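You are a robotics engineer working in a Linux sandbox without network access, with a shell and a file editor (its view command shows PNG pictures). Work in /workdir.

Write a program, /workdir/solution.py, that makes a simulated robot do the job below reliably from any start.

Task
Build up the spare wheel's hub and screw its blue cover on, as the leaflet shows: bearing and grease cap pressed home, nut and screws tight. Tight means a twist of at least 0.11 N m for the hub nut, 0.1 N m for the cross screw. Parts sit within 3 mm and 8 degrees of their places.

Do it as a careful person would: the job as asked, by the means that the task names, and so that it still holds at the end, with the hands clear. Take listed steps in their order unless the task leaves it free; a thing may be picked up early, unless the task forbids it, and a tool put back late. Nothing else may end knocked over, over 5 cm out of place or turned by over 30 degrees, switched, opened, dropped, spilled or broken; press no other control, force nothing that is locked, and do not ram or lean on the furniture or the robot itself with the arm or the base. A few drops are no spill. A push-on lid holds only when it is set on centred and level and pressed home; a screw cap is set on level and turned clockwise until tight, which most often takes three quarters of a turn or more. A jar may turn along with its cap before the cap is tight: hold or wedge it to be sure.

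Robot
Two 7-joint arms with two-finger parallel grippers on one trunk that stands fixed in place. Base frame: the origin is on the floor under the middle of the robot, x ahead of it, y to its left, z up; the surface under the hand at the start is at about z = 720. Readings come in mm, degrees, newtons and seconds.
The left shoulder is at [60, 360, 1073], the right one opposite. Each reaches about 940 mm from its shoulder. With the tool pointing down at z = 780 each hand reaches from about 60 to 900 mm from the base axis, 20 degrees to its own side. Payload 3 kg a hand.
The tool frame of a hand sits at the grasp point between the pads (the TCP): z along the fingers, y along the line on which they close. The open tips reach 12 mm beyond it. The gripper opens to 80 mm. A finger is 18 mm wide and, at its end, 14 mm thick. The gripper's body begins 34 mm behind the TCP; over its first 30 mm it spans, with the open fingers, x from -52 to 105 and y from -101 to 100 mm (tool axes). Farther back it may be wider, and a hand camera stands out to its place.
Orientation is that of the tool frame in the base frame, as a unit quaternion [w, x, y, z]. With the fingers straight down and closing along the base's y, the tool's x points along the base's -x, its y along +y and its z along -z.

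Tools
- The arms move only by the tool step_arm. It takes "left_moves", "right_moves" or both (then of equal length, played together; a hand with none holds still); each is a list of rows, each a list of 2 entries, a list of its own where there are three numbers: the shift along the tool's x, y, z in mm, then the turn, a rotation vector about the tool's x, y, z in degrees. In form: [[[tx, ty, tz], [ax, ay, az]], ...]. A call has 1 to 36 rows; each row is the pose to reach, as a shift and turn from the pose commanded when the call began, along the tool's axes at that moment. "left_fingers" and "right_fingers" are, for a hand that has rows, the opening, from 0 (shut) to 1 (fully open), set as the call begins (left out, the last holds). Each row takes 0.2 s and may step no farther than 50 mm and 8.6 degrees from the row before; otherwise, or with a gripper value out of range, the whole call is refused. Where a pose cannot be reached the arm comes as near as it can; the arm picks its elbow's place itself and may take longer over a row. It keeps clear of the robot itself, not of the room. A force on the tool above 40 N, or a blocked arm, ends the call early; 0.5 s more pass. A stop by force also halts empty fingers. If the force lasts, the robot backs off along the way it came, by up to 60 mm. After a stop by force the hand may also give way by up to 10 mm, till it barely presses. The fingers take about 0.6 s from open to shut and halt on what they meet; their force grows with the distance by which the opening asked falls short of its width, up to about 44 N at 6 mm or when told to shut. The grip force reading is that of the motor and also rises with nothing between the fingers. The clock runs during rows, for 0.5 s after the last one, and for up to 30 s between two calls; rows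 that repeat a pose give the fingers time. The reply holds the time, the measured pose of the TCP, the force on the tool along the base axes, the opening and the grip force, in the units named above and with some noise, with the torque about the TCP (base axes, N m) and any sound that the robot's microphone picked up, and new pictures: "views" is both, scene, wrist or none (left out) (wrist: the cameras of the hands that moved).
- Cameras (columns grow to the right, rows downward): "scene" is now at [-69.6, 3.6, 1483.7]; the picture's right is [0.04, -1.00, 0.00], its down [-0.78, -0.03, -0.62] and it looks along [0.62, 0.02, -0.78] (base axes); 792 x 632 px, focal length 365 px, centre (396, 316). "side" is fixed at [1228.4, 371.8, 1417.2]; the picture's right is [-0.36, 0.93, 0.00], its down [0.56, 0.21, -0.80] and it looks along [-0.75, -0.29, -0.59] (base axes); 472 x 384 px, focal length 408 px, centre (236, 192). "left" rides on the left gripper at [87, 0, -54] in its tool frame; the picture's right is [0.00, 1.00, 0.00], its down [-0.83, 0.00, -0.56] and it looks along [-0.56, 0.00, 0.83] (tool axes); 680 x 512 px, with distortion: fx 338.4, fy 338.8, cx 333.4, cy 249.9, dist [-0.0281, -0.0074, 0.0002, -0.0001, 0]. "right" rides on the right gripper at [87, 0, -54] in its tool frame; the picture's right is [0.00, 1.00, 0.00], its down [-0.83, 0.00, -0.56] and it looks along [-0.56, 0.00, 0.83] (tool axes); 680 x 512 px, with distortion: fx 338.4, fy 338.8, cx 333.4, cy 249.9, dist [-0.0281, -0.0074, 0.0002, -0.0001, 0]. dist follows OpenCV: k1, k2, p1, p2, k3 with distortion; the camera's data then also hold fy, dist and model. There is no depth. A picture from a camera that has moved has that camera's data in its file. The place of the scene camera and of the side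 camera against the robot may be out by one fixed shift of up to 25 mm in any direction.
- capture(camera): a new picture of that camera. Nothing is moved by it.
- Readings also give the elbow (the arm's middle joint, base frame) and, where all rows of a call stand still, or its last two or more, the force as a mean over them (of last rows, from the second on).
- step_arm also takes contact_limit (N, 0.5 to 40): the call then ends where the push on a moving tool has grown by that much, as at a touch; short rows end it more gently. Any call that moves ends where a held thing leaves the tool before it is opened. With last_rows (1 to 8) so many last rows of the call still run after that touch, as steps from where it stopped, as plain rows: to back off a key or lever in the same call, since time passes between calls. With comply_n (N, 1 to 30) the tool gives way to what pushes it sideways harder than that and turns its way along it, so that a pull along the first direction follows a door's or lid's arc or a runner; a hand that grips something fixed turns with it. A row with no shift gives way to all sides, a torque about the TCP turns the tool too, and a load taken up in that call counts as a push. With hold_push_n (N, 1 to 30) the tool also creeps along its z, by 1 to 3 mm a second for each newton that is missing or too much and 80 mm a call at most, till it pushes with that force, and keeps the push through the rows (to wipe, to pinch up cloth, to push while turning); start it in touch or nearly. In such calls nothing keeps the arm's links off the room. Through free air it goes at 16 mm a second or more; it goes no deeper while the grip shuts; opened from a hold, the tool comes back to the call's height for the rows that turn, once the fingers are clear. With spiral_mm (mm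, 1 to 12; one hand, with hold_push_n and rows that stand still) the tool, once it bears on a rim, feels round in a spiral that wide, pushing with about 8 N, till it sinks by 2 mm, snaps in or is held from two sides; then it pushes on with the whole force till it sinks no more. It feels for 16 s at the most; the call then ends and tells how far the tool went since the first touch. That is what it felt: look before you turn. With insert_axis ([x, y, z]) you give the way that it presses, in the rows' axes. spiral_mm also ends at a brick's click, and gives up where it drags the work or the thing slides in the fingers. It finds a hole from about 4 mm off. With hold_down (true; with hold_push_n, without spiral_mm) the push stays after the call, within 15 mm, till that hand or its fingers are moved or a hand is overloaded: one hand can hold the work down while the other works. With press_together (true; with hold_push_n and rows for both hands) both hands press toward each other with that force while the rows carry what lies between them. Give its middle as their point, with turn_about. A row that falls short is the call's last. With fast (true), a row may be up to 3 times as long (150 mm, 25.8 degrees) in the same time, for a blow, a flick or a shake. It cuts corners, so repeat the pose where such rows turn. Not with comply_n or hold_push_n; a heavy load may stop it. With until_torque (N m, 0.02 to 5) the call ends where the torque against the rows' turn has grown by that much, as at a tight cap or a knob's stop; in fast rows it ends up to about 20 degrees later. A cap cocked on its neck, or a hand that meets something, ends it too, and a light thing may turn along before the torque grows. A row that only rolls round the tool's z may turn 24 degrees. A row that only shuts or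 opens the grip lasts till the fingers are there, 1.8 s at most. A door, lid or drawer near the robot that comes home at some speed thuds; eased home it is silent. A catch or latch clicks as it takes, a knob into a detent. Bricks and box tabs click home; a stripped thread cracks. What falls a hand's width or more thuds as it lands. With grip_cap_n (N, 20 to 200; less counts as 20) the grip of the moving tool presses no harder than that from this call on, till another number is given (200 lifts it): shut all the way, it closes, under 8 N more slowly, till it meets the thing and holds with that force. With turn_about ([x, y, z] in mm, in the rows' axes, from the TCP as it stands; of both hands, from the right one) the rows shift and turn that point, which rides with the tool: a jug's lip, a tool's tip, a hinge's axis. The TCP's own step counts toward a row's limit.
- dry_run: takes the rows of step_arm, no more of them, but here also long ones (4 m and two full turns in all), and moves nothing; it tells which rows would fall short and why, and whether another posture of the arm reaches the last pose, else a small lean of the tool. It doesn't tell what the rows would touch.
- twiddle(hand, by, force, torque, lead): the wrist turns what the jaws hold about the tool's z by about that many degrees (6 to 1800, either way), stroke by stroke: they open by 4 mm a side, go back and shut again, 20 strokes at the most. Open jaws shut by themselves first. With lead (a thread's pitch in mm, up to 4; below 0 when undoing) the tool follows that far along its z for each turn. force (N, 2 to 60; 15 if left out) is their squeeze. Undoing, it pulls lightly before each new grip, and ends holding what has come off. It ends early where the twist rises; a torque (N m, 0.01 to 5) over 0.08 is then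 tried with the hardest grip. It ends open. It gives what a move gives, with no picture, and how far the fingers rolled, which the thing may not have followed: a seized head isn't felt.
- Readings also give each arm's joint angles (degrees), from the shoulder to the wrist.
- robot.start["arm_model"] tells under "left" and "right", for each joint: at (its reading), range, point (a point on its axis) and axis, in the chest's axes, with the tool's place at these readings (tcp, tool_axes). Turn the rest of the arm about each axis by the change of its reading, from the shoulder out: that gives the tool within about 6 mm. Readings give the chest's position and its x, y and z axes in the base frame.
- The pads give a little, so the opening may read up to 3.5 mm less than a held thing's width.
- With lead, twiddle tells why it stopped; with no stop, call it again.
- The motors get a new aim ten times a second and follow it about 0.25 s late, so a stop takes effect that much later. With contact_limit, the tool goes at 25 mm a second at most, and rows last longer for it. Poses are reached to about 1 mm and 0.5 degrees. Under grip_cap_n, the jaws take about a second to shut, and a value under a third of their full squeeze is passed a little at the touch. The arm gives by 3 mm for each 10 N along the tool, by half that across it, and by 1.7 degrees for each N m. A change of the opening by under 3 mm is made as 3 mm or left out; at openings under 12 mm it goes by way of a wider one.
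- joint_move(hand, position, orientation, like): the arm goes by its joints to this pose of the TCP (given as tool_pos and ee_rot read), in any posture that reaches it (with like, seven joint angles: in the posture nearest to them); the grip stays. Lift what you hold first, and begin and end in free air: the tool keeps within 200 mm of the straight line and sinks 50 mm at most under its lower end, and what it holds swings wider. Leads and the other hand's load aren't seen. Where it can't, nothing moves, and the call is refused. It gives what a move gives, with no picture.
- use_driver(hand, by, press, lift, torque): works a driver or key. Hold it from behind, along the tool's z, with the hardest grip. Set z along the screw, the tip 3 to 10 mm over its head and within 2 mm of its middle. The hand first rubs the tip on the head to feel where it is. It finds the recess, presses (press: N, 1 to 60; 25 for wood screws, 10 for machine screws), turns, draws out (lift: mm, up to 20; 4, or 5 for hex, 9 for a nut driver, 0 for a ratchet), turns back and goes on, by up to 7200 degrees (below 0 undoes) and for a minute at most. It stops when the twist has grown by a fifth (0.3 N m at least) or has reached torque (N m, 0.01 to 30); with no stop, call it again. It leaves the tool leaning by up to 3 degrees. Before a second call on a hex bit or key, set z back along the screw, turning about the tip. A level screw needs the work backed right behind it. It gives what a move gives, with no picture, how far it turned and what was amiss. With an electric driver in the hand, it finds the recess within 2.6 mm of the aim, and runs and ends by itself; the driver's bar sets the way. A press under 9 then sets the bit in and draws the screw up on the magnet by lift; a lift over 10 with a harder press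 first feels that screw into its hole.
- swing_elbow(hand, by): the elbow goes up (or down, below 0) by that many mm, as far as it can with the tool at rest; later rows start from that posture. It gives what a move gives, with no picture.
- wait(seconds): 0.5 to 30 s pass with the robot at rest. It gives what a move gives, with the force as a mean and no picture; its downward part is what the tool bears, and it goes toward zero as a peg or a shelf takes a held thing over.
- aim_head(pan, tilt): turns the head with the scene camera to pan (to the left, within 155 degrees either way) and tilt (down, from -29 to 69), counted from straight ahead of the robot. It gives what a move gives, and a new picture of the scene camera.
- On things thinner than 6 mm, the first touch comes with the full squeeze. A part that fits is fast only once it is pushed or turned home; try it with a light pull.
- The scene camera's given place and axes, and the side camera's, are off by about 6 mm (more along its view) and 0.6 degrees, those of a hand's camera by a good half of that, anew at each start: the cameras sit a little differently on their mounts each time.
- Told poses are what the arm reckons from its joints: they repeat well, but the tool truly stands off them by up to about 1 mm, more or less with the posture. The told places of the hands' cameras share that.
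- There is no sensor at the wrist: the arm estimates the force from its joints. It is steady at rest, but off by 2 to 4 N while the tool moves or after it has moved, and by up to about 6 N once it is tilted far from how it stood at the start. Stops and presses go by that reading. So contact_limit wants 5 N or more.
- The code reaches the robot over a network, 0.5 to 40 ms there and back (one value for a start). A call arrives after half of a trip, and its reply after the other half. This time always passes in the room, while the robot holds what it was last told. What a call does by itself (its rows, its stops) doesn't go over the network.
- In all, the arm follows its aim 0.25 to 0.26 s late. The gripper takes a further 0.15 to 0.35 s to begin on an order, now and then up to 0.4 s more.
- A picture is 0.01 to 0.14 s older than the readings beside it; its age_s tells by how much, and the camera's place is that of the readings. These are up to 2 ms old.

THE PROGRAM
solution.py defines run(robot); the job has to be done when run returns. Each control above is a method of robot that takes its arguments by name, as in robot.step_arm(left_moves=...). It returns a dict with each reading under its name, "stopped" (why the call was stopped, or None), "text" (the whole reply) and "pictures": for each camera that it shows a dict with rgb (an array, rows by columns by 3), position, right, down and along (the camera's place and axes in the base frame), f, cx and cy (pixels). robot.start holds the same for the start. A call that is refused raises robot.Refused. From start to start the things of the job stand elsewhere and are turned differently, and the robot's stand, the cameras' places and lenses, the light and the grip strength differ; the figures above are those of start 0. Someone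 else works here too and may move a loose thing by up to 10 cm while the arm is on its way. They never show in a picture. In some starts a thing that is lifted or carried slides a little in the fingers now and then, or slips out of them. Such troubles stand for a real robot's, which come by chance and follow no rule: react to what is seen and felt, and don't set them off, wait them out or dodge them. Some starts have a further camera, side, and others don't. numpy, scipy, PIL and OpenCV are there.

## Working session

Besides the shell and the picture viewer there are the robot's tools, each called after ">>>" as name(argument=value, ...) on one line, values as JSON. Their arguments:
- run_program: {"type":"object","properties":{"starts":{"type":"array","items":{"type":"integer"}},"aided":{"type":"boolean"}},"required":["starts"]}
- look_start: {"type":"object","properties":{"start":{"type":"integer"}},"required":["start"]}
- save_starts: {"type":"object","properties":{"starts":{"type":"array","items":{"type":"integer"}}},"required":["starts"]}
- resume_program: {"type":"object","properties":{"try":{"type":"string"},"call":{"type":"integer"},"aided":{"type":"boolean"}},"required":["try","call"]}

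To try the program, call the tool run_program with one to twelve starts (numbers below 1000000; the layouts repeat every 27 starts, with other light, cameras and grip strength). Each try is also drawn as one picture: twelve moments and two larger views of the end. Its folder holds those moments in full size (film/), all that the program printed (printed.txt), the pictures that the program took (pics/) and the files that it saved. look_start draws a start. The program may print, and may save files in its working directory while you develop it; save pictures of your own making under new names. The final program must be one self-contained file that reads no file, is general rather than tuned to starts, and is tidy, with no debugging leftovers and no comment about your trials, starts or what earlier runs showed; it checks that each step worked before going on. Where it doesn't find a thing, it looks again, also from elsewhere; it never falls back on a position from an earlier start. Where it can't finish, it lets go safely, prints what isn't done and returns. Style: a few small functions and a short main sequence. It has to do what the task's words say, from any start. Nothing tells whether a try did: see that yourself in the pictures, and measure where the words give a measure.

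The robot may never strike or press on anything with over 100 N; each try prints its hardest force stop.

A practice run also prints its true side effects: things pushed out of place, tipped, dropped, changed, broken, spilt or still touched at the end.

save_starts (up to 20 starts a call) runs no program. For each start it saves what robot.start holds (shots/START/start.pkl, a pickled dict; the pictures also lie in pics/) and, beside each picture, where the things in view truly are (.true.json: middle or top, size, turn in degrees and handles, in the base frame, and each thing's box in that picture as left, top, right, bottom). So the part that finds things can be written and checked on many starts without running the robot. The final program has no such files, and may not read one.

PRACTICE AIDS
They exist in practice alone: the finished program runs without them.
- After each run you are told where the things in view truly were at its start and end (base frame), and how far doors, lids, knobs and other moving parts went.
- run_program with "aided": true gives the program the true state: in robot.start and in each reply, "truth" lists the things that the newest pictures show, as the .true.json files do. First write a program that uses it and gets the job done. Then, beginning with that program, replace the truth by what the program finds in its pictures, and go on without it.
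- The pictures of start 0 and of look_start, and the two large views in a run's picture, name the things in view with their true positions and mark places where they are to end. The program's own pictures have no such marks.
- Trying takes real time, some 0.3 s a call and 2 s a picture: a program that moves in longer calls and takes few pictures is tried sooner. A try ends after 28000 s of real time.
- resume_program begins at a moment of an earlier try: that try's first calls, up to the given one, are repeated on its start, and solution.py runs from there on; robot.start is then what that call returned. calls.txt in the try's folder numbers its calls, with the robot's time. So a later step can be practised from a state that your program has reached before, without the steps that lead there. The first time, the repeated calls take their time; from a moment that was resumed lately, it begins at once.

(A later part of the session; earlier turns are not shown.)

```bash
cd /workdir; cat src/g_find.py src/h_grasp.py src/i_stock.py
```

```text
# ---------------------------------------------------------------- finding the parts

def ramp(value, low, high):
    return np.clip((value - low) / (high - low), 0, 1)


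def tints(rgb):
    """How red and how yellow a colour is."""
    r, g, b = np.moveaxis(rgb, -1, 0)
    return np.stack([(r - g) / (r + g + 3), (g - b) / (g + b + 3)], -1)


def wood_tint(site, views):
    board = site.at(0, 0, 0) + grid(np.arange(-70, 225, 6), np.arange(235, 455, 6), (BOARD,)) @ site.axes.T
    seen = [sample(view.picture['rgb'], view.project(board[view.shows(board) > .99])) for view in views]
    return np.median(tints(np.concatenate(seen).astype(float)), 0)


def backdrop(image, masks, size):
    """The mean of an image round each pixel, taken within the mask that the pixel belongs to."""
    return sum(mask * blurred(image * mask, size) / (blurred(mask, size) + 1e-4) for mask in masks)


def colour_map(rgb, colour, wood, masks, size):
    """From 0 to 1: how well each pixel matches a part's colour. masks: the board, and what is beside it."""
    red, yellow = np.moveaxis(tints(rgb) - wood, -1, 0).astype(np.float32)
    if colour == 'red':
        return ramp(red, .06, .2) * ramp(yellow, .08, 0)
    if colour == 'orange':
        return ramp(red, .1, .2) * ramp(yellow, .05, .15)
    if colour == 'gold':
        return ramp(red, .17, .1) * ramp(yellow, .08, .22)
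    warmth, light = np.clip(red + yellow, -.3, .03), np.log(rgb[..., 2] + 3)
    usual = backdrop(warmth, masks, size)
    grey = np.clip((usual - warmth) / np.maximum(usual + .24, .1), -.3, 1)
    light = light - backdrop(light, masks, size)
    if colour == 'black':
        return grey * (.6 + .4 * ramp(light, .1, -.4)) * ramp(light, .8, .4) + .2 * ramp(light, -.1, -.6)
    if colour == 'steel':
        return np.maximum(grey * ramp(light, -.5, 0), ramp(warmth, -.04, -.12) * ramp(light, .1, .6))
    return grey


def prepare(site, view):
    """Splits a picture into the board and the rest, and keeps the board's edge from passing for a part's."""
    rim = [(-300, 100), (-300, BOARD_SIDE - .8), (BOARD_END - .4, BOARD_SIDE - .8), (BOARD_END - .4, 100)]
    px = view.project(np.concatenate([np.linspace(site.at(*rim[i - 1], BOARD), site.at(*rim[i], BOARD), 40)
                                      for i in range(4)]))
    polygon, board = np.c_[px.real, px.imag].clip(-3000, 3000).round().astype(np.int32), np.zeros_like(view.free)
    cv2.fillPoly(board, [polygon], 1)
    view.muted = np.minimum(blurred(np.abs(cv2.Laplacian(board, -1)), 2) * 3, 1)
    return blurred(view.picture['rgb'].astype(np.float32), 1), (board * view.free, (1 - board) * view.free)


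def colour_of(site, view, colour):
    rgb, masks = view.cached('prepared', lambda: prepare(site, view))
    return view.cached(colour, lambda: colour_map(rgb, colour, site.wood, masks, 25))


def worth(view, points):
    """How much a picture tells about points: it should be near, steep and out of the shade."""
    sight, px = view.eye - points, view.project(points)
    light = view.cached('light', lambda: ramp(blurred(view.log[..., 1], 5), 2.4, 4.1) ** 2)
    return sample(view.free, px) * sample(light, px) * (200 / norm(sight)) ** 2 * (sight[..., 2] / norm(sight)) ** 3


def worth_near(view, place):
    return worth(view, place + grid((-7, 7), (-7, 7), (0,))).mean()


def match(site, views, kind, centres, axes, blur):
    """For rows of poses: how well the pictures show such a part there, by its edges and its colour."""
    total = weight = 0
    weights = np.array([worth_near(view, centres.mean(0)) for view in views]) + 1e-4
    for view, w in zip(views, weights / weights.max()):
        colour = colour_of(site, view, kind.colour)
        points, pieces = outline(kind, centres, axes, view.eye)
        px = view.project(points)
        pieces = view.project(points + pieces) - px
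        lengths = np.abs(pieces)
        shown = (sample(view.free, px) * lengths).sum(1) / lengths.sum(1)
        edges = (view.agreement(px, pieces, blur) * lengths).sum(1) / lengths.sum(1)
        inside, beside = (sample(colour, view.project(p)).mean(1) for p in surface(kind, centres, axes, view.eye))
        total += w * (2 * edges if kind is CAP else edges + (inside - beside) * shown ** 2)
        weight += w * shown
    return total / (weight + .1)


def resting(site, kind, places, axes):
    """Centres of parts that stand over these places on the board or the table."""
    points = skin(kind, axes)
    return np.c_[places[:, :2], (site.ground(places[:, None] + points) - points[..., 2]).max(1)]


def tilted(tilt, heading):
    t, h = np.radians(tilt), np.radians(heading)
    return np.stack([np.sin(t) * np.cos(h), np.sin(t) * np.sin(h), np.cos(t)], -1)


def search_pose(site, views, kind, place, tilts, rounds=5, level=None):
    """The best pose near a place with a tilt in this range, by a random search that narrows in."""
    random, count = np.random.default_rng(0), (120 if tilts[1] > tilts[0] else 50) * rounds
    first = count * (6 if kind is DRIVER else 1)
    places = place + random.uniform(-1, 1, (first, 3)) * (.3 * kind.radius + 2 + .2 * rounds)
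    axes = tilted(random.uniform(*tilts, first), random.uniform(0, 360, first))
    for spread, blur in ((2, 2.5), (1.2, 1.5), (.7, 1), (.4, 1), (0, 1))[:rounds]:
        centres = resting(site, kind, places, axes) if level is None else places * [1, 1, 0] + level * Z
        scores = match(site, views, kind, centres, axes, blur)
        best = np.argsort(-scores)[:10].repeat(count // 25)
        part = Part(kind, centres[best[0]], axes[best[0]], scores[best[0]], level, views)
        places = centres[best] + random.normal(0, spread * .7, (len(best), 3))
        axes = unit(axes[best] + random.normal(0, spread / kind.extent, (len(best), 3)))
        axes = tilted(np.clip(angle(axes, Z), *tilts), angle_about(Z, X, axes))
    return part


def locate(site, views, kind, place, rounds=5):
    """The pose that best explains a part near a place. It may stand, lie or lean, which is less likely."""
    views = sorted(views, key=lambda view: -worth_near(view, place))[:3 if rounds > 2 else 2]
    ways = [((0, 0), 0), ((8, 20 if kind is CAP else 60), .08)]
    if kind is SCREW:
        ways = [((80, 80), 0), ((180, 180), .03), ((25, 135), .08)]
    elif kind in (BUSH, SPACER, NUT):
        ways.insert(1, ((90, 90), .05))
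    found = [(search_pose(site, views, kind, place, tilts, rounds), doubt) for tilts, doubt in ways[:rounds]]
    return max(found, key=lambda pair: pair[0].score - pair[1])[0]


def seated(site, views, kind, place):
    """The best match for a part that stands upright on a seat near this place."""
    views = sorted(views, key=lambda view: -worth_near(view, place))[:3]
    return search_pose(site, views, kind, place, (0, 0), level=place[2])


def refine(views, part, spread, reaches=(3, 2, 2)):
    """Fits a part's outline to the pictures' edges. spread: how far it may shift (x, y, z) and lean."""
    def posed(x):
        return part.centre + x[:3], unit(part.axis + np.radians(x[3:]) @ across(part.axis))

    def model(x, view):
        points, pieces = outline(part.kind, *(value[None] for value in posed(x)), view.eye)
        return points[0], unit(pieces[0])
    x, share = fit(views, model, np.zeros(5), [*spread, spread[3]], reaches)
    return Part(part.kind, *posed(x), part.score, part.level), share


def top_view(site, views, height):
    """Places on a grid of 1 mm over the board and the table, and their colours as all pictures show them."""
    xs, ys = np.arange(-190, 400), np.arange(150, site.wall - 2)
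    places = site.at(0, 0, 0) + grid(xs, ys, (0,)).reshape(len(xs), len(ys), 3) @ site.axes.T
    places[..., 2] = site.ground(places) + height
    weights = [worth(view, places)[..., None] ** 2 for view in views]
    rgb = sum(sample(view.picture['rgb'], view.project(places)) * w for view, w in zip(views, weights))
    return places, (rgb / (sum(weights) + 1e-9)).astype(np.float32), sum(weights)[..., 0] > 1e-3


def spots(places, image, usable, size, count):
    """The middles of the clearest blobs of about this radius."""
    blobs = blurred(image * usable, size * .6)
    peaks = np.argwhere((blobs == cv2.dilate(blobs, np.ones((9, 9)))) & (blobs > .05) & usable)
    return [places[i, j] for i, j in sorted(peaks, key=lambda ij: -blobs[tuple(ij)])[:count]]


def candidates(site, views, kind, count, known):
    """Poses that parts of a kind may have, beside those that are known."""
    places, rgb, seen = top_view(site, views, 39 if kind is CAP else 5)
    usable = seen & (site.distance(places * [1, 1, 0] + Z * (BOARD + 8)) > 1.5)
    for part in known:
        usable &= part.distance(places) > 2
    size = max(.9 * kind.radius, 5)
    masks = [(usable & (site.ground(places) == level)).astype(np.float32) for level in (BOARD, TABLE)]
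    image = colour_map(blurred(rgb, .7), kind.colour, site.wood, masks, 2.5 * size)
    found = spots(places, image, usable, size, 2 if kind in (BEARING, SEAL, NUT) else 20)
    rough = sorted((locate(site, views, kind, place, 2) for place in found), key=lambda part: -part.score)
    return [locate(site, views, kind, part.centre) for part in rough[:count + 3] if part.score > .25]


def find_driver(site, views):
    """The screwdriver as it lies, found by its yellow collar, in a list that is empty if it is not seen."""
    places, rgb, seen = top_view(site, views, 15)
    found = []
    for place in spots(places, colour_map(rgb, 'gold', site.wood, (), 0), seen, 12, 3):
        near = sorted(views, key=lambda view: -worth_near(view, place))[:3]
        found.append(search_pose(site, near, DRIVER, place, (85, 87), level=BOARD + 14.5))
    return [driver for driver in sorted(found, key=lambda part: -part.score)[:1] if driver.score > .7]


def find_parts(site, views, wanted, known=()):
    """The loose parts that these pictures show beside the known ones; wanted says how many of each kind."""
    parts = list(known)
    for group in ([CAP], [BEARING], [SEAL], [NUT], [WASHER], [SPACER, BUSH, SCREW]):
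        views = [view.without(parts) for view in views]
        left = {kind: wanted[kind] for kind in group if wanted.get(kind)}
        found = [part for kind in left for part in candidates(site, views, kind, left[kind], parts)]
        for part in sorted(found, key=lambda part: -part.score):
            apart = all(other.distance(part.skin()).min() > -2.5 and other.distance(part.centre) > 1 for other in parts)
            if part.score > .55 and apart and left[part.kind]:
                parts.append(part)
                left[part.kind] -= 1
    return parts[len(known):]


# ---------------------------------------------------------------- planning a grasp

class Grasp:
    def __init__(self, part, p, R, opening):
        self.part, self.p, self.R, self.opening = part, p, R, opening
        self.offset, self.axis = (part.centre - p) @ R, part.axis @ R
        self.way_in = unit(R[:, 2] - Z)

    def before(self, distance):
        return self.p - self.way_in * distance


def room(site, p, R, opening, parts):
    """For rows of tool poses: the hand's clearance from what is fixed, and from the loose parts."""
    hand = hand_points(p, R, opening)
    fixed = np.minimum(site.distance(hand), site.floor_distance(hand) + 2.2).min(-1)
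    near = [part for part in parts if norm(part.centre - p).min() < 160]
    return fixed, np.min([part.distance(hand).min(-1) for part in near] + [fixed + 50], axis=0)


def grasp_poses(site, part, leans, lowest):
    """Tool poses that have the part's widest side between the pads, and the length of that side which they hold."""
    kind, (u, v) = part.kind, across(part.axis)
    level = unit(np.cross(part.axis, Z)) if part.tilt > 5 else site.axes[:, 0]
    level = unit(level - part.axis * (level @ part.axis))
    around, lean, sideways = grid(np.arange(0, 360, 10), leans, (-5, -2.5, 0, 2.5, 5)).T
    y = turn(part.axis, around) @ level
    z = -part.axis * np.cos(np.radians(lean))[:, None] - np.cross(y, part.axis) * np.sin(np.radians(lean))[:, None]
    R = np.stack([np.cross(y, z), y, z], -1)
    keep = (z[:, 2] < -.6) & (np.abs(y[:, 2]) < .3)
    R, sideways, lean = R[keep], sideways[keep], lean[keep]
    _, a, b = kind.bodies[0]
    a = max(a, b - 22)
    line = part.centre + np.linspace(a, b, 21)[:, None] * part.axis
    p = line[10] - R[:, :, 0] * sideways[:, None] - R[:, :, 2] * (TIP - max((b - a) / 2, 4.5))
    half = kind.radius + 5
    corners = p[:, None] + grid((-9, 9), (-half - 14, -half, half, half + 14), (TIP,)) @ R.swapaxes(1, 2)
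    short = 1.2 - site.floor_distance(corners).min(1)
    if part.tilt < 30:
        short = np.maximum(short, lowest - ((corners - part.centre) @ part.axis).min(1) - kind.half)
    p = p - R[:, :, 2] * (np.maximum(short, 0) / -R[:, 2, 2])[:, None]
    on_pad = (line - p[:, None]) @ R
    held = ((np.abs(on_pad[..., 0]) < 7.5) & (on_pad[..., 2] < TIP - 1) & (on_pad[..., 2] > -7)).mean(1)
    return p, R, lean, sideways, held * (b - a) / min(b - a, 8)


def grasps(arm, part, leans, lowest=-9.):
    """Grasps that are free and in reach, the best first. leans: the allowed angles between tool and part."""
    site = arm.site
    others = [other for other in site.parts if other is not part]
    p, R, lean, sideways, hold = grasp_poses(site, part, leans, lowest)
    cost = (angle(R[:, :, 2], -Z) / 30) ** 2 + (R[:, 2, 1] / .12) ** 2 + (sideways / 5) ** 2
    cost += 6 * (1 - np.minimum(hold, 1)) ** 2 + np.where(hold < .4, np.inf, 0)
    body = p[:, None] + BODY @ R.swapaxes(1, 2)
    cost[(site.local(body)[..., 1].max(1) > site.wall - 2.5) | (site.floor_distance(body).min(1) < 2)] = np.inf
    order = np.argsort(cost)[:min(np.isfinite(cost).sum(), 700)]
    if not len(order):
        return
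    p, R, cost, opening = p[order], R[order], cost[order], 2 * part.kind.radius + 10
    for back in (0, 12, 35):
        fixed, loose = room(site, p - unit(R[:, :, 2] - Z) * back, R, opening, others)
        cost += (np.maximum(7 - fixed, 0) / 3) ** 2 + (np.maximum(6 - loose, 0) / 3) ** 2
        cost[(fixed < 2.4) | (loose < .5)] = np.inf
    order = np.argsort(cost)[:np.isfinite(cost).sum()]
    for batch in range(0, min(len(order), 240), 40):
        rated = sorted((cost[i] + .6 * arm.effort(p[i], R[i]), i) for i in order[batch:batch + 40])
        for total, i in rated:
            grasp = Grasp(part, p[i], R[i], opening)
            if np.isfinite(total) and np.isfinite(arm.effort(grasp.before(50), R[i])):
                yield grasp


# ---------------------------------------------------------------- keeping track of the parts

STATIONS = ((-50, 310, 0), (70, 310, 0), (170, 290, -60), (275, 285, -150), (270, 415, -110), (160, 425, -90),
            (50, 425, -90), (-60, 425, -70))          # where to look on the board, and the hand's yaw for it


def survey(arm, attempt=0):
    """Looks over the board and the table beside it and lists the parts that are still to be fitted."""
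    site, views = arm.site, []
    arm.release(80)
    for x, y, yaw in STATIONS:
        target = site.at(x + (0, 35, -35)[attempt % 3], y, BOARD)
        yaws = yaw + (0, -35, 35)[attempt % 3] + np.array([0, -25, 25, -50, 50])
        view = arm.look_at(target, 175 + 40 * (attempt // 3), [facing(a, b) for b in (-28, -15, 0) for a in yaws])
        views += [view] if view else []
    site.wood = wood_tint(site, views)
    seats = [(SCREW, site.at(x, y, BOARD + 11)) for x, y in STANDS] + [(WASHER, site.at(*PEG, BOARD + 11))]
    parts = [seated(site, views, kind, place) for kind, place in seats if site.unfitted[kind]]
    parts = [part for part in parts if part.score > .75] + find_driver(site, views)
    wanted = {kind: max(count - sum(part.kind is kind for part in parts), 0) for kind, count in site.unfitted.items()}
    site.parts = parts + find_parts(site, views, wanted, parts)


def next_part(arm, kind):
    """The part of this kind that is easiest to take."""
    site = arm.site
    for attempt in range(7):
        parts = [part for part in site.parts if part.kind is kind]
        if parts:
            return min(parts, key=lambda part: part.tilt / 50 - min(part.score, 1) - min(site.distance(part.centre), 40) / 40)
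        if attempt < 6:
            survey(arm, site.surveys % 6)
            site.surveys += 1
    raise GiveUp(f'no {kind.name} was found')


def pose_in(site, views, part):
    if part.level is None:
        return locate(site, views, part.kind, part.centre)
    return seated(site, views, part.kind, part.centre)


def same_pose(part, other, shift):
    lean = angle(part.axis, other.axis)
    return norm(part.centre - other.centre) < shift and min(lean, 180 - lean if part.kind.two_sided else 180) < 20


def look_again(arm, part):
    """Checks a part from where the hand is. Returns it as it lies now, or None if it is no longer there."""
    site = arm.site
    site.parts.remove(part)
    view = arm.look().without(site.parts)
    found = pose_in(site, [view], part)
    if found.score < .6 * min(part.score, 1.2):
        found = next(iter(find_parts(site, [view], {part.kind: 1}, site.parts)), None)
    elif same_pose(found, part, 3):
        found = pose_in(site, [view] + part.views[:2], found)
    if found:
        site.parts.append(found)
    return found
```

```bash
cd /workdir; cat src/j_fetch.py src/k_hub.py src/l_cover.py src/m_screws.py; cat dev/x3.py dev/e11.py dev/mk.sh
```

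```text
# ---------------------------------------------------------------- picking parts up

def take(arm, grasp):
    """Picks a part up, after a last look at it."""
    planned, kind = grasp.part, grasp.part.kind
    arm.go(grasp.before(50), grasp.R)
    part = look_again(arm, planned)
    if not part or not same_pose(part, planned, 3.5):
        raise Retry(f'the {kind.name} lies elsewhere')
    grasp = Grasp(part, grasp.p + (part.centre - planned.centre) * [1, 1, 0], grasp.R, grasp.opening)
    near = grasp.before(min(kind.half + 9, 25))
    arm.move(near, grasp.R, opening=grasp.opening)
    arm.settle(near, grasp.R)
    arm.site.parts.remove(part)
    if arm.feel(grasp.p, step=4, force=8) and norm(arm.p - grasp.p) > 2:
        raise Retry(f'a finger met something beside the {kind.name}')
    arm.settle(grasp.p, grasp.R)
    arm.grip(20 if kind.soft else 200)
    if not (.3 if kind.soft else .7) * 2 * kind.radius < arm.opening < 2 * kind.radius + 2:
        raise Retry(f'the fingers missed the {kind.name}')
    grasp.offset, grasp.least = (part.centre - arm.p) @ arm.R * [1, 0, 1], .3 * arm.opening
    arm.held = grasp
    arm.move(grasp.before(45), grasp.R, step=15)


def holds(arm, centre, tilt=0., rise=30., yaws=np.arange(-180, 180, 15)):
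    """Tool poses that bring the held part to a place with its axis at this tilt, the best first."""
    site, grasp = arm.site, arm.held
    lean = angle_about(Y, -Z, grasp.axis)
    R = np.array([facing(yaw, np.sign(lean) * (abs(lean) - tilt)) for yaw in yaws])
    p = centre - R @ grasp.offset
    fixed, loose = np.min([room(site, p + up * Z, R, grasp.opening, site.parts) for up in (0, rise)], axis=0)
    free = np.flatnonzero((fixed > 2.4) & (loose > 3))
    costs = [arm.effort(p[i], R[i]) + arm.effort(p[i] + rise * Z, R[i]) + (angle(R[i, :, 0], arm.R[:, 0]) / 90) ** 2
             + (max(10 - fixed[i], 0) / 5) ** 2 for i in free]
    return [(p[i], R[i]) for cost, i in sorted(zip(costs, free)) if np.isfinite(cost)]


def lower(arm, pose, rise, slack, step=2.):
    """Lowers the held part till it bears, feeling round for the opening if it lands more than slack too high."""
    p, R = pose
    arm.go(p + (rise + 20) * Z, R)
    arm.move(p + rise * Z, R)
    arm.settle(p + rise * Z, R, .3)
    for _ in range(2):
        arm.feel(arm.p * [1, 1, 0] + (p[2] - 3) * Z, step)
        if arm.p[2] < p[2] + slack:
            return
        arm.hold(3, hold_push_n=6, spiral_mm=4, insert_axis=(-Z @ arm.R).tolist())
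    if arm.p[2] > p[2] + slack:
        raise Retry(f'the {arm.held.part.kind.name} did not go in')


def let_go(arm, rise=40.):
    arm.release(arm.held.opening)
    arm.move(arm.p + rise * Z, step=15)


def free_places(site):
    """Places on the board with room all round, the roomiest first."""
    places = site.at(0, 0, 0) + grid(np.arange(30, 200, 10), np.arange(270, 380, 10), (BOARD + 5,)) @ site.axes.T
    near = np.min([site.distance(places)] + [part.distance(places) for part in site.parts], axis=0)
    return places[np.argsort(-np.minimum(near, 55) + .05 * norm(places - site.at(90, 330, BOARD)))[:12:3]]


def set_down(arm):
    """Puts the held part on the board, as upright as the hand can turn it; a screw goes into a stand."""
    site, kind = arm.site, arm.held.part.kind
    stands = [site.at(x, y, BOARD + 11) for x, y in STANDS] if kind is SCREW else []
    for place in stands:
        for pose in holds(arm, place)[:1] if all(part.distance(place) > 12 for part in site.parts) else ():
            lower(arm, pose, 12, 4, step=1)
            let_go(arm)
            site.parts.append(Part(kind, place, level=place[2]))
            return
    for tilt in range(80 if kind is SCREW else 0, 130, 10):
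        for place in free_places(site):
            centre = np.r_[place[:2], BOARD + Part(kind, place, tilted(tilt, 0)).depth() + 1.5]
            for pose in holds(arm, centre, tilt)[:1]:
                lower(arm, pose, 8, 20)
                let_go(arm)
                view = arm.look_at(centre, 150, [facing(yaw, -25) for yaw in (0, -45, -90)])
                site.parts += find_parts(site, [view], {kind: 1}, site.parts) if view else []
                return
    raise GiveUp(f'there is no room to put the {kind.name} down')


def fetch(arm, kind):
    """Gets a part into the hand with its axis along the tool, in several goes if it lies badly."""
    for _ in range(6):
        part = next_part(arm, kind)
        grasp = next(grasps(arm, part, (0,)), None) if part.tilt < 5 else None
        if grasp:
            return take(arm, grasp)
        grasp = next((g for most in (20, 50, 70, 150) for g in grasps(arm, part, np.arange(-most, most + 1, 10))), None)
        if grasp:
            take(arm, grasp)
            set_down(arm)
        else:
            push_clear(arm, part)
    raise Retry(f'the {kind.name} could not be brought upright')


def push_clear(arm, part):
    raise GiveUp(f'the {part.kind.name} is out of reach')


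# ---------------------------------------------------------------- building up the hub

AXLE_TOP = DISC + 41
SEATS = {BEARING: DISC + 13, SPACER: DISC + 20, SEAL: DISC + 19, WASHER: DISC + 26.5, NUT: DISC + 42, CAP: DISC + 26}


def onto_axle(arm, kind, yaws=np.arange(-180, 180, 15)):
    fetch(arm, kind)
    poses = holds(arm, arm.site.at(0, 0, SEATS[kind]), yaws=yaws)
    if not poses:
        raise GiveUp('the axle is out of reach')
    lower(arm, poses[0], AXLE_TOP + kind.half + 3 - SEATS[kind], 6)


def slide_on(arm, kind):
    onto_axle(arm, kind)
    let_go(arm)


def press_on(arm, kind, opening):
    """Puts a part on the axle and presses it home with both fingertips."""
    slide_on(arm, kind)
    top = arm.site.at(0, 0, SEATS[kind] + kind.half + TIP)
    arm.move(top + 6 * Z, opening=opening)
    arm.feel(top - 6 * Z, step=1)
    st(arm, 'touch')
    for force in (20, 30):
        arm.hold(12, hold_push_n=force)
        st(arm, 'press %d' % force)
    arm.move(top + 4 * Z)
    arm.feel(top - 6 * Z, step=1)
    st(arm, 'touch')
    arm.move(top + 40 * Z)


def wound_back(arm, p):
    """Hand yaws at a place that leave the wrist room for a long clockwise stroke."""
    yaws = np.arange(-180, 180, 15)
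    wrists = [arm.postures(p, facing(yaw))[0][:1, 6] for yaw in yaws]
    return [yaw for yaw, wrist in zip(yaws, wrists) if len(wrist) and 65 < wrist[0] < 100]


def plumb(R):
    """The tool axes nearest to R with the fingers straight down."""
    return facing(angle_about(Z, Y, R[:, 1]))


def screw_nut(arm):
    onto_axle(arm, NUT, wound_back(arm, arm.site.at(0, 0, AXLE_TOP + 10)))
    st(arm, 'nut touch')
    start, turned = arm.p.copy(), 0
    while turned < 2900:
        wrist = arm.q[6]
        arm.spin(min(240, wrist + 190), step=24 if turned < 1800 else 12, hold_push_n=3, until_torque=.4)
        turned += wrist - arm.q[6]
        st(arm, 'stroke %d' % turned)
        tight = arm.stopped and abs(arm.moment[2]) > .3
        arm.release(32)
        arm.spin(-60 * max((100 - arm.q[6]) // 60, 1))
        if tight:
            break
        arm.move(start - min(turned, 2160) / 360 * 1.5 * Z, plumb(arm.R))
        arm.grip()
    arm.move(start + 40 * Z)


def seat_bush(arm, post):
    fetch(arm, BUSH)
    poses = holds(arm, arm.site.at(*post, DISC + 38))
    lower(arm, poses[0], 8, 6, step=1)
    st(arm, 'bush')
    let_go(arm)


# ---------------------------------------------------------------- the cover

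COVER_REST, FLANGE = BOARD + 25.3, DISC + 45     # the top of the cover's flange as it lies, and on the wheel
KNOB = 29.7                                      # the top of its knob above that
SLOT_EDGES = ((35.5, 16.1), (44.3, 15.5), (55.6, 14.3), (64.3, 13.1))


def cover_marks(centre, yaw):
    R = turn(Z, yaw)
    holes = [circle(centre + R @ [*post, 0], 3.4, 12) for post in POSTS]
    return joined(holes + [segment(centre + R @ [x, -15, z], centre + R @ [x, 15, z], 8) for x, z in SLOT_EDGES])


def cover_model(x, view=None):
    """x: the middle of the flange's top, and the way that the slots point."""
    return joined([circle(x[:3] - 1.65 * Z, 131.9, 90), circle(x[:3] + KNOB * Z, 21.2, 24), cover_marks(x[:3], x[3])])


def find_cover(arm, centre, yaws):
    """Looks at the cover from three sides. Returns the middle of its flange and its yaw."""
    for attempt in range(3):
        views = []
        for distance, yaw, pitch in zip((290, 200, 200), yaws, (-30, -15, -10)):
            choices = [facing(yaw + 20 * attempt + change, tip) for tip in (pitch, 0) for change in (0, 25, -25)]
            view = arm.look_at(centre, distance + 30 * attempt, choices)
            if view and not views:
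                shifts = grid(*[np.arange(-130, 131, 2)] * 2, (0,))
                centre = centre + best_shift(view, circle(centre - 1.65 * Z, 131.9, 60), shifts, 1.5)[0]
            views += [view] if view else []
        if len(views) > 1:
            centre = fit(views, lambda x, view: circle(x - 1.65 * Z, 131.9, 90), centre, (3, 3, .5), (8, 5, 3))[0]
            yaw = max(np.arange(-180, 180.), key=lambda a: sum(
                best_shift(view, cover_marks(centre, a), np.zeros((1, 3)), 1.5)[1] for view in views))
            x, share = fit(views, cover_model, np.r_[centre, yaw], (2, 2, 2, 2), (5, 3, 2, 2))
            print('  cover', x, share)
            if share > .6:
                return x[:3], x[3]
    raise GiveUp('the cover was not found')


def carry_cover(arm, centre, yaw, goal, goal_yaw):
    """Takes the cover by its knob and lowers it onto the bushes."""
    start, end = centre + (KNOB + 2) * Z, goal + (KNOB + 2) * Z
    change = (goal_yaw - yaw + 180) % 360 - 180
    hand = min(np.arange(-60, 121, 15), key=lambda a: arm.effort(start, facing(a)) + arm.effort(end, facing(a + change)))
    arm.go(start + 35 * Z, facing(hand))
    arm.move(start + 16 * Z, opening=70)
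    arm.settle(start + 16 * Z, facing(hand))
    if arm.feel(start, step=4, force=8) and arm.p[2] > start[2] + 2:
        raise Retry('a finger met the cover')
    arm.settle(start, facing(hand), .3)
    arm.grip()
    if not 40 < arm.opening < 49:
        raise Retry('the fingers missed the knob')
    end = end + turn(Z, change) @ (arm.p - start)
    arm.held = Grasp(Part(COVER, centre), arm.p, arm.R, 70)
    arm.held.least = 30
    rise = 5 if norm(end - start) < 10 else 35
    arm.move(np.r_[start[:2], end[2] + rise], step=15)
    arm.move(end + rise * Z, facing(hand + change), step=25)
    arm.move(end + 5 * Z, facing(hand + change), step=10)
    arm.settle(end + 5 * Z, facing(hand + change), .3)
    arm.feel(arm.p - 12 * Z, step=1.5, force=8)
    st(arm, 'cover down')
    let_go(arm)


def fit_cover(arm):
    site = arm.site
    goal = site.at(0, 0, FLANGE)
    centre, yaw = find_cover(arm, site.at(15, -365, COVER_REST), (0, 60, -30))
    for _ in range(4):
        carry_cover(arm, centre, yaw, goal, site.yaw)
        centre, yaw = find_cover(arm, site.at(0, 0, FLANGE), (0, 70, 140))
        miss = centre - site.at(0, 0, FLANGE)
        if norm(miss[:2]) + abs(yaw - site.yaw) * 1.8 < 1:
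            return
    raise GiveUp('the cover does not line up with the posts')


def park(arm):
    arm.go(np.array([420, 360 if arm.side == 'left' else -360, 1080.]), facing())


# ---------------------------------------------------------------- the screws

def start_screw(arm, hole):
    """Puts a screw through the cover and runs it down with the fingers till its head bears."""
    fetch(arm, SCREW)
    poses = holds(arm, hole - 1.5 * Z, yaws=wound_back(arm, hole + 15 * Z))
    lower(arm, poses[0], 16, 4, step=1.5)
    st(arm, 'screw in')
    start = arm.p.copy()
    for stroke in range(8):
        arm.spin(min(270, arm.q[6] + 195), lead_in=5 if stroke else 0, opening=0)
        st(arm, 'stroke')
        arm.held = None
        arm.spin(arm.q[6] - 90, lead_in=4, opening=14)
        arm.move(np.r_[start[:2], max(start[2] - .75 * (stroke + 1), hole[2] + TIP + 1)], plumb(arm.R))
    arm.move(start + 40 * Z)

import pickle
np.set_printoptions(suppress=True,precision=2,linewidth=200)
STD=('time_s','tool_pos','ee_rot','_force','mean force','_moment','_opening','joint angles','_elbow','chest','head pan','joints allow','stops so far')
def extra(r): return ' ; '.join(l[:90] for l in r['text'].split('\n') if not any(k in l.split(':')[0] for k in STD))
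def st(A,tag): print(tag,'t',A.reply['time_s'],A.p.round(1),'F',A.force,'M',A.moment,'op',A.opening,'|',extra(A.reply))
def things(r):
    t=r['truth']; return t if isinstance(t,list) else t['things']
def tell(A,names):
    r=A.robot.capture(camera=A.side)
    T=[t for t in things(r) if t['name'] in names]
    print('   truth',[(t['name'],t['centre'],t['tilt'],t['yaw']) for t in T]); return T
def must(ok):
    if not ok: raise GiveUp('move failed')
def setup(robot,k=7,c=(437.4,214.5)):
    if 'arm_model' not in robot.start:
        d=pickle.load(open('/workdir/shots/%d/start.pkl'%k,'rb')); robot.start['arm_model']=d['arm_model']
    L=Arm(robot,'left'); R=Arm(robot,'right'); S=L.site=R.site=Site(np.r_[c[:2],DISC]); return L,R,S
KINDS={'ball bearing':BEARING,'spacer':SPACER,'dust seal':SEAL,'axle washer':WASHER,'hub nut':NUT,'grease cap':CAP,'rubber bush':BUSH,'cross screw':SCREW,'cross screwdriver':DRIVER,'blue cover':COVER}
def chatty(robot):
    jm=robot.joint_move
    def wrapped(**k):
        try: return jm(**k)
        except robot.Refused as e: print('REFUSED',str(e)[:200],np.round(k['position']),np.round(k['like'])); raise
    robot.joint_move=wrapped

LOG=[]; TAG=['']
def record():
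    def look(self):
        r=self.robot.capture(camera=self.side); pic=r['pictures'][self.side]
        LOG.append(dict(tag=TAG[0],side=self.side,pic={**pic,'rgb':cv2.imencode('.png',pic['rgb'])[1]},opening=self.opening,p=self.p,R=self.R,q=self.q,mount=self.mount,truth=things(r) if 'truth' in r else None,n=len(LOG)))
        return View(pic,self.mount,self.opening)
    Arm.look=look
def dump(**k): pickle.dump(dict(log=LOG,**k),open('data.pkl','wb'))

import builtins
OUT=[]
def print(*a,show=False):
    with open('log.txt','a') as f: builtins.print(*a,file=f)
    if show: builtins.print(*a)
NCALL=[0]
def counted(robot):
    for name in ('step_arm','capture','joint_move','use_driver','wait','aim_head','twiddle','dry_run','swing_elbow'):
        def wrap(fn):
            def g(**k): NCALL[0]+=1; return fn(**k)
            return g
        setattr(robot,name,wrap(getattr(robot,name)))
def checkpoint(name,L,R,**more):
    L.hold()
    def strip(p): q=copy.copy(p); q.views=[]; q.kind=p.kind.name; return q.__dict__
    def site(S): return dict(origin=S.origin,yaw=S.yaw,wood=S.wood,unfitted={k.name:n for k,n in S.unfitted.items()},parts=[strip(p) for p in S.parts])
    pickle.dump(dict(model={k:L.robot.start[k] for k in ('arm_model','chest position','chest axes')},arms=[dict(mount=A.mount,site=site(A.site)) for A in (L,R)],**more),open('ck_%s.pkl'%name,'wb')); print('CHECKPOINT',name,NCALL[0],'t',L.reply['time_s'])
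def restore(robot,path):
    d=pickle.load(open('/workdir/runs/'+path,'rb')); robot.start.update(d['model']); A=[Arm(robot,'left'),Arm(robot,'right')]; K={k.name:k for k in globals().values() if isinstance(k,Kind)}
    for a,s in zip(A,d['arms']):
        a.mount=s['mount']; s=s['site']; a.site=S=Site(s['origin']+DISC*Z,s['yaw']); S.wood=s['wood']; S.unfitted={K[k]:n for k,n in s['unfitted'].items()}
        S.parts=[Part(K[p['kind']],p['centre'],p['axis'],p['score'],p['level']) for p in s['parts']]
    return *A,d
def nearest_truth(part,T):
    T=[t for t in T if KINDS.get(t['name']) is part.kind]
    return min(T,key=lambda t:norm(part.centre-t['centre'])) if T else None
def seen(A,kind,tag='placed'):
    TAG[0]=tag; A.look(); T=LOG[-1]['truth']; TAG[0]='other'
    return T and [(A.site.local(np.array(t['centre'])).round(1).tolist(),t['tilt'],t['yaw']) for t in T if KINDS.get(t['name']) is kind and t['centre'][2]>775]
def trace():
    global look_again,survey
    la,sv=look_again,survey
    def look_again(arm,part):
        TAG[0]='again'; f=la(arm,part); T=LOG[-1]['truth']; t=T and nearest_truth(part,T)
        print('  again',part.kind.name,'t',arm.reply['time_s'],'%.2f->%.2f'%(part.score,f.score if f else 0),'tilt %d->%d'%(part.tilt,f.tilt if f else -1),*(['err',part.centre-t['centre'],f and f.centre-t['centre'],t['tilt']] if t else [])); TAG[0]='other'; return f
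    def survey(arm,attempt=0):
        TAG[0]='parts'; n=len(LOG); sv(arm,attempt); TAG[0]='other'; print('  survey',len(LOG)-n,'t',arm.reply['time_s'],' '.join('%s(%d,%d|%d|%.2f)'%(p.kind.name.split()[-1],*arm.site.local(p.centre)[:2],p.tilt,p.score) for p in arm.site.parts))
def attempt(arm, step, *a):
    for k in range(5):
        try: return step(arm,*a)
        except Retry as e:
            st(arm,'RETRY '+str(e)); arm.move(arm.p+40*Z)
            if arm.held: set_down(arm)
    raise GiveUp('too many retries')
def run(robot):
    record(); chatty(robot); counted(robot); trace(); L,R=Arm(robot,'left'),Arm(robot,'right')
    c,s=max((find_wheel(View(robot.start['pictures'][n])) for n in ('scene','left','right')),key=lambda f:f[1]); c[2]=DISC
    try:
        TAG[0]='wheel'; learn_site(R,c.copy()); park(R); learn_site(L,c.copy()); S=L.site; print(S.origin,R.site.origin,L.mount)
        for kind,step,a in ((BEARING,press_on,(BEARING,16)),(SPACER,slide_on,(SPACER,)),(SEAL,slide_on,(SEAL,)),(WASHER,slide_on,(WASHER,)),(NUT,screw_nut,()),(CAP,press_on,(CAP,20)),*[(BUSH,seat_bush,(p,)) for p in POSTS]):
            attempt(L,step,*a); S.unfitted[kind]-=1
            print(kind.name,'done t',L.reply['time_s'],seen(L,kind))
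        park(L); checkpoint('cover',L,R)
        attempt(R,fit_cover); print('cover',seen(R,COVER)); park(R); checkpoint('screws',L,R)
        for post in POSTS:
            attempt(L,start_screw,S.at(*post,FLANGE)); S.unfitted[SCREW]-=1; print('screw done t',L.reply['time_s'],seen(L,SCREW))
        checkpoint('driver',L,R)
    except GiveUp as e: print('GIVEUP',e,show=True)
    finally: dump(left=(L.site.origin,L.site.yaw,L.mount))
#!/bin/bash
# mk.sh extra files... : src modules + extras -> solution.py
cd /workdir; cat $(ls src/[a-y]*.py) "$@" > solution.py; python -m py_compile solution.py && wc -l solution.py
```

```bash
cd /workdir; cat runs/038_start10/log.txt | cut -c1-220; echo; cat runs/038_start7/log.txt | cut -c1-220; ls runs/038_start7 runs/038_start10
```

```text
[436.79 164.71   0.01] [437.01 164.67   0.18] [-0.5   4.98 -5.19  0.31  0.26  0.36]
  survey 8 t 53.0 screw(-5,273|0|1.06) screw(-5,321|0|0.99) washer(124,280|0|1.87) screwdriver(-99,311|85|1.44) cap(116,410|0|1.07) bearing(192,256|0|1.61) seal(223,409|0|1.39) nut(109,325|0|1.45) bush(49,274|0|1.47) bus
  again bearing t 69.1 1.61->1.62 tilt 0->0 err [-0.15 -0.09  0.  ] [ 0.68 -0.26  0.  ] 0
touch t 115.2 [437.6 164.6 806.7] F [-0.5  0.9  0.5] M [-0.32  0.05  0.  ] op 15.7 | stopped in row 11 (left hand): the force on the tool changed by as much as was asked; the 
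press 20 t 118.1 [437.4 164.6 805.6] F [-7.3  4.6 21.3] M [-0.28 -0.06  0.09] op 15.7 | heard: snap
press 30 t 121.0 [437.5 164.5 805.6] F [-9.4  6.  29.6] M [-0.22 -0.01  0.05] op 15.7 | 
touch t 123.2 [437.3 164.6 805.6] F [-2.6  1.5  1. ] M [-0.31 -0.13 -0.06] op 15.7 | stopped in row 4 (left hand): the force on the tool changed by as much as was asked; the c
bearing done t 123.9 [([0.2, 0.3, 788.0], 0, 51.0)]
  again spacer t 132.1 1.33->1.32 tilt 0->0 err [-0.    0.23  0.  ] [0.51 0.34 0.  ] 0
spacer done t 156.4 [([0.2, 0.3, 798.0], 0, 96.0)]
  again dust seal t 161.7 1.39->1.50 tilt 0->0 err [-0.31 -0.12  0.5 ] [-1.29 -3.12  0.5 ] 0
dust seal done t 186.2 [([0.2, 0.3, 797.0], 0, -108.0)]
  again washer t 193.7 1.87->1.93 tilt 0->0 err [-0.31  0.14  0.01] [0.18 0.02 0.01] 0
washer done t 215.9 [([0.2, -0.7, 805.0], 0, -89.0)]
  again hub nut t 223.9 1.45->1.33 tilt 0->0 err [-0.13  0.01  0.  ] [ 0.37 -0.05  0.  ] 0
nut touch t 247.3 [436.9 165.2 828.2] F [-1.3 -0.8 -0.8] M [-0.29  0.02 -0.11] op 19.8 | stopped in row 5 (left hand): the force on the tool changed by as much as was asked; the c
stroke 225 t 251.0 [437.  165.  827.2] F [-0.9  2.8  3.5] M [-0.4  -0.01  0.09] op 18.2 | 
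stroke 442 t 260.4 [437.4 164.6 826.1] F [ 2.7 -1.1 -0.7] M [-0.21 -0.05 -0.19] op 18.2 | 
stroke 664 t 271.0 [437.2 164.7 825.8] F [-3.1  2.1  7. ] M [-0.29 -0.16 -0.09] op 18.2 | 
stroke 885 t 282.0 [437.3 164.6 824.3] F [-1.  -1.5  2.7] M [-0.48  0.05 -0.06] op 18.2 | 
stroke 1107 t 292.6 [437.5 164.6 823.7] F [ 2.5 -1.1  0.9] M [-0.35  0.12 -0.04] op 18.2 | 
stroke 1326 t 303.4 [437.1 165.  821.9] F [-1.9  1.2  2.5] M [-0.24  0.11 -0.19] op 18.2 | 
stroke 1546 t 315.2 [437.4 164.7 822.1] F [ 0.  -2.  -0.5] M [-0.38  0.03 -0.05] op 18.2 | 
stroke 1765 t 325.6 [437.7 164.3 820.1] F [0.7 1.4 2.5] M [-0.31  0.03 -0.13] op 18.2 | 
stroke 1982 t 336.0 [437.5 164.6 819.3] F [1.9 1.7 3.1] M [-0.36  0.02 -0.07] op 18.2 | 
stroke 2005 t 344.1 [437.3 165.1 819.9] F [-2.4  0.3 -0.8] M [-0.23 -0.11  0.22] op 18.2 | stopped in row 4 (left hand): the torque grew by the amount asked; the commanded pose is n
stroke 2006 t 349.9 [437.4 165.4 819.7] F [-1.   2.8 -0.6] M [-0.48 -0.08  0.16] op 18.6 | stopped in row 2 (left hand): the torque grew by the amount asked; the commanded pose is n
stroke 2220 t 361.8 [437.3 165.3 818. ] F [-0.9 -0.3  1.9] M [-0.21  0.    0.6 ] op 18.2 | 
stroke 2226 t 368.6 [437.4 165.7 819.4] F [ 1.5  0.7 -0.5] M [-0.35  0.1   0.19] op 19.5 | stopped in row 2 (left hand): the torque grew by the amount asked; the commanded pose is n
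stroke 2274 t 375.6 [436.8 164.9 817.9] F [-0.1 -2.4 -0.9] M [-0.25 -0.02  0.27] op 18.6 | stopped in row 7 (left hand): the torque grew by the amount asked; the commanded pose is n
stroke 2275 t 381.4 [437.  165.4 819.1] F [0.4 1.2 0.3] M [-0.37  0.02  0.27] op 18.9 | stopped in row 2 (left hand): the torque grew by the amount asked; the commanded pose is n
stroke 2303 t 388.5 [437.  164.9 818.2] F [-0.6  0.7 -0.3] M [-0.35  0.05  0.29] op 18.6 | stopped in row 4 (left hand): the torque grew by the amount asked; the commanded pose is n
stroke 2330 t 394.6 [436.9 165.1 818.6] F [-2.3  1.1 -1.4] M [-0.4  -0.1   0.15] op 18.2 | stopped in row 4 (left hand): the torque grew by the amount asked; the commanded pose is n
stroke 2357 t 400.7 [437.4 164.  819.6] F [ 0.1  0.3 -1. ] M [-0.34 -0.06  0.05] op 18.2 | stopped in row 3 (left hand): the torque grew by the amount asked; the commanded pose is n
stroke 2383 t 406.5 [437.2 164.9 818.2] F [-1.8 -0.6 -0.4] M [-0.32 -0.05  0.2 ] op 18.2 | stopped in row 4 (left hand): the torque grew by the amount asked; the commanded pose is n
stroke 2411 t 412.5 [437.  165.  818.4] F [-1.9  0.6 -0.2] M [-0.46 -0.15  0.3 ] op 18.6 | stopped in row 4 (left hand): the torque grew by the amount asked; the commanded pose is n
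stroke 2438 t 418.7 [437.  164.7 818.6] F [-1.5  0.2  0.1] M [-0.42 -0.15  0.14] op 18.2 | stopped in row 4 (left hand): the torque grew by the amount asked; the commanded pose is n
stroke 2467 t 424.7 [436.7 165.6 818.9] F [-2.   1.  -0.4] M [-0.29  0.03  0.33] op 18.6 | stopped in row 4 (left hand): the torque grew by the amount asked; the commanded pose is n
hub nut done t 428.2 [([0.2, 0.3, 811.0], 0, 148.0)]
RETRY the left arm found no way t 428.2 [437.5 164.9 869.1] F [-0.2  0.6 -1.1] M [-0.42  0.11 -0.32] op 31.4 | 
RETRY the left arm found no way t 430.1 [437.6 165.6 908.1] F [-0.5  1.7 -0.4] M [-0.44  0.   -0.1 ] op 31.4 | 
RETRY the left arm found no way t 431.7 [437.3 165.6 948.6] F [-0.2  1.6 -0.9] M [-0.42 -0.1  -0.1 ] op 31.4 | 
RETRY the left arm found no way t 433.3 [437.4 164.8 988.4] F [-0.8 -0.4 -1. ] M [-0.18 -0.05 -0.37] op 31.4 | 
RETRY the left arm found no way t 434.9 [ 437.1  165.3 1028.4] F [ 0.6  0.  -1.7] M [-0.22  0.13 -0.22] op 31.4 | 
GIVEUP too many retries

[437.51 214.57   0.02] [436.91 215.13   0.12] [-0.99  3.01 -1.44  0.24 -0.28  0.05]
  survey 8 t 55.3 screw(-4,274|0|1.02) screw(-4,320|0|1.03) washer(125,280|0|1.82) screwdriver(-98,311|87|1.47) cap(152,439|0|0.89) bearing(228,256|0|1.49) seal(214,344|0|1.48) nut(125,339|0|1.40) spacer(164,324|0|1.73) 
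  again bearing t 67.0 1.49->1.49 tilt 0->0 err [ 0.33 -0.12  0.  ] [-0.09 -0.08  0.  ] 0
touch t 93.8 [438.1 214.8 806.8] F [-1.1  1.1  0.8] M [-0.09  0.04  0.04] op 16.2 | stopped in row 11 (left hand): the force on the tool changed by as much as was asked; the 
press 20 t 96.7 [438.3 214.6 806.6] F [-6.6  4.1 20. ] M [-0.14  0.12  0.08] op 16.2 | 
press 30 t 99.7 [438.  214.4 805.4] F [-9.7  5.2 31. ] M [-0.1   0.18  0.06] op 16.2 | heard: snap
touch t 101.6 [437.9 214.5 805.4] F [-1.6  1.6  1.8] M [-0.13 -0.01  0.18] op 16.2 | stopped in row 3 (left hand): the force on the tool changed by as much as was asked; the c
bearing done t 102.3 [([-0.5, 0.4, 788.0], 0, 93.0)]
  again spacer t 106.0 1.73->1.68 tilt 0->0 err [ 0.54 -0.52  0.  ] [ 0.42 -0.32  0.  ] 0
spacer done t 131.9 [([-0.5, 0.4, 798.0], 0, -174.0)]
  again dust seal t 138.3 1.48->1.46 tilt 0->0 err [ 0.23 -0.4   0.5 ] [ 0.32 -0.13  0.5 ] 0
dust seal done t 163.9 [([0.5, 0.4, 797.0], 0, -33.0)]
  again washer t 168.0 1.82->1.91 tilt 0->0 err [ 0.75 -0.2   0.02] [ 0.76 -0.17  0.02] 0
washer done t 186.4 [([-0.5, -0.6, 805.0], 0, -95.0)]
  again hub nut t 192.7 1.40->1.38 tilt 0->0 err [ 1.12 -0.65  0.  ] [ 0.6  -0.14  0.  ] 0
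nut touch t 212.6 [437.1 214.5 828.2] F [-0.6  0.3  1. ] M [-0.22 -0.2   0.02] op 18.2 | stopped in row 5 (left hand): the force on the tool changed by as much as was asked; the c
stroke 228 t 216.8 [437.4 214.5 827.4] F [0.1 0.4 2. ] M [-0.01 -0.24  0.13] op 18.2 | 
stroke 457 t 227.4 [437.8 214.5 826. ] F [1.8 2.5 2.5] M [-0.11 -0.01  0.  ] op 18.2 | 
stroke 685 t 237.7 [437.5 214.5 824.9] F [-0.6  0.5  5.7] M [-0.03 -0.06  0.07] op 18.2 | 
stroke 911 t 248.8 [437.8 214.4 823.7] F [1.5 2.8 1.9] M [-0.04 -0.1  -0.02] op 18.2 | 
stroke 1137 t 259.4 [437.5 214.5 822.7] F [0.9 2.9 3.1] M [-0.37 -0.09  0.1 ] op 18.2 | 
stroke 1362 t 271.1 [437.4 214.5 821.9] F [1.8 2.3 2.8] M [-0.09  0.07  0.05] op 18.2 | 
stroke 1587 t 284.6 [437.6 214.5 821.4] F [0.1 0.8 1.3] M [-0.15  0.06 -0.08] op 18.2 | 
stroke 1812 t 294.8 [437.6 214.4 821. ] F [3.1 1.7 4.5] M [0.05 0.08 0.  ] op 18.2 | 
stroke 2033 t 306.9 [437.6 214.4 818.8] F [1.2 1.2 3.4] M [-0.17 -0.02  0.16] op 18.2 | 
stroke 2036 t 314.4 [437.3 214.8 819.7] F [-0.2 -0.6 -0.3] M [-0.02  0.12  0.35] op 18.3 | stopped in row 2 (left hand): the torque grew by the amount asked; the commanded pose is n
hub nut done t 320.0 [([-0.5, 0.4, 811.0], 0, 14.0)]
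  again grease cap t 335.6 0.89->0.93 tilt 0->0 err [25.71 93.87  0.5 ] [ 1.36 -1.01  0.5 ] 0
RETRY the grease cap lies elsewhere t 335.6 [590.1 644.7 809.4] F [-0.5  0.5  1.2] M [-0.14  0.15 -0.02] op 32.2 | 
  again grease cap t 342.2 0.93->1.15 tilt 0->0 err [ 1.36 -1.01  0.5 ] [-1.94  1.4   0.5 ] 0
RETRY the grease cap lies elsewhere t 342.2 [565.9 559.2 810.9] F [-1.2  0.5  1.2] M [ 0.   -0.13  0.08] op 32.2 | 
  again grease cap t 344.7 1.15->1.16 tilt 0->0 err [-1.94  1.4   0.5 ] [-1.98  1.52  0.5 ] 0
touch t 374.9 [438.4 214.9 835.8] F [-0.4  1.6  0.8] M [-0.24  0.05  0.05] op 20.5 | stopped in row 9 (left hand): the force on the tool changed by as much as was asked; the c
press 20 t 377.8 [438.4 215.  834.6] F [-6.1  3.8 19.6] M [-0.17  0.14  0.01] op 20.5 | heard: snap
press 30 t 380.7 [438.4 214.9 834.5] F [-6.7  6.2 29.7] M [-0.16  0.18 -0.01] op 20.5 | 
touch t 382.8 [438.3 214.9 834.8] F [-1.7  1.3  3.2] M [-0.18 -0.03  0.01] op 20.5 | stopped in row 4 (left hand): the force on the tool changed by as much as was asked; the c
grease cap done t 383.5 [([-0.5, 0.4, 803.0], 0, 148.0)]
  again rubber bush t 387.8 1.47->1.51 tilt 0->0 err [ 0.62 -0.2   0.  ] [ 0.64 -0.13  0.  ] 0
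  again rubber bush t 413.3 1.38->1.35 tilt 0->0 err [ 0.87 -0.41  0.  ] [ 0.74 -0.39  0.  ] 0
runs/038_start10:
calls.txt
data.pkl
film
film.png
log.txt
pics
printed.txt
solution.py

runs/038_start7:
calls.txt
data.pkl
film
film.png
log.txt
pics
printed.txt
solution.py
```

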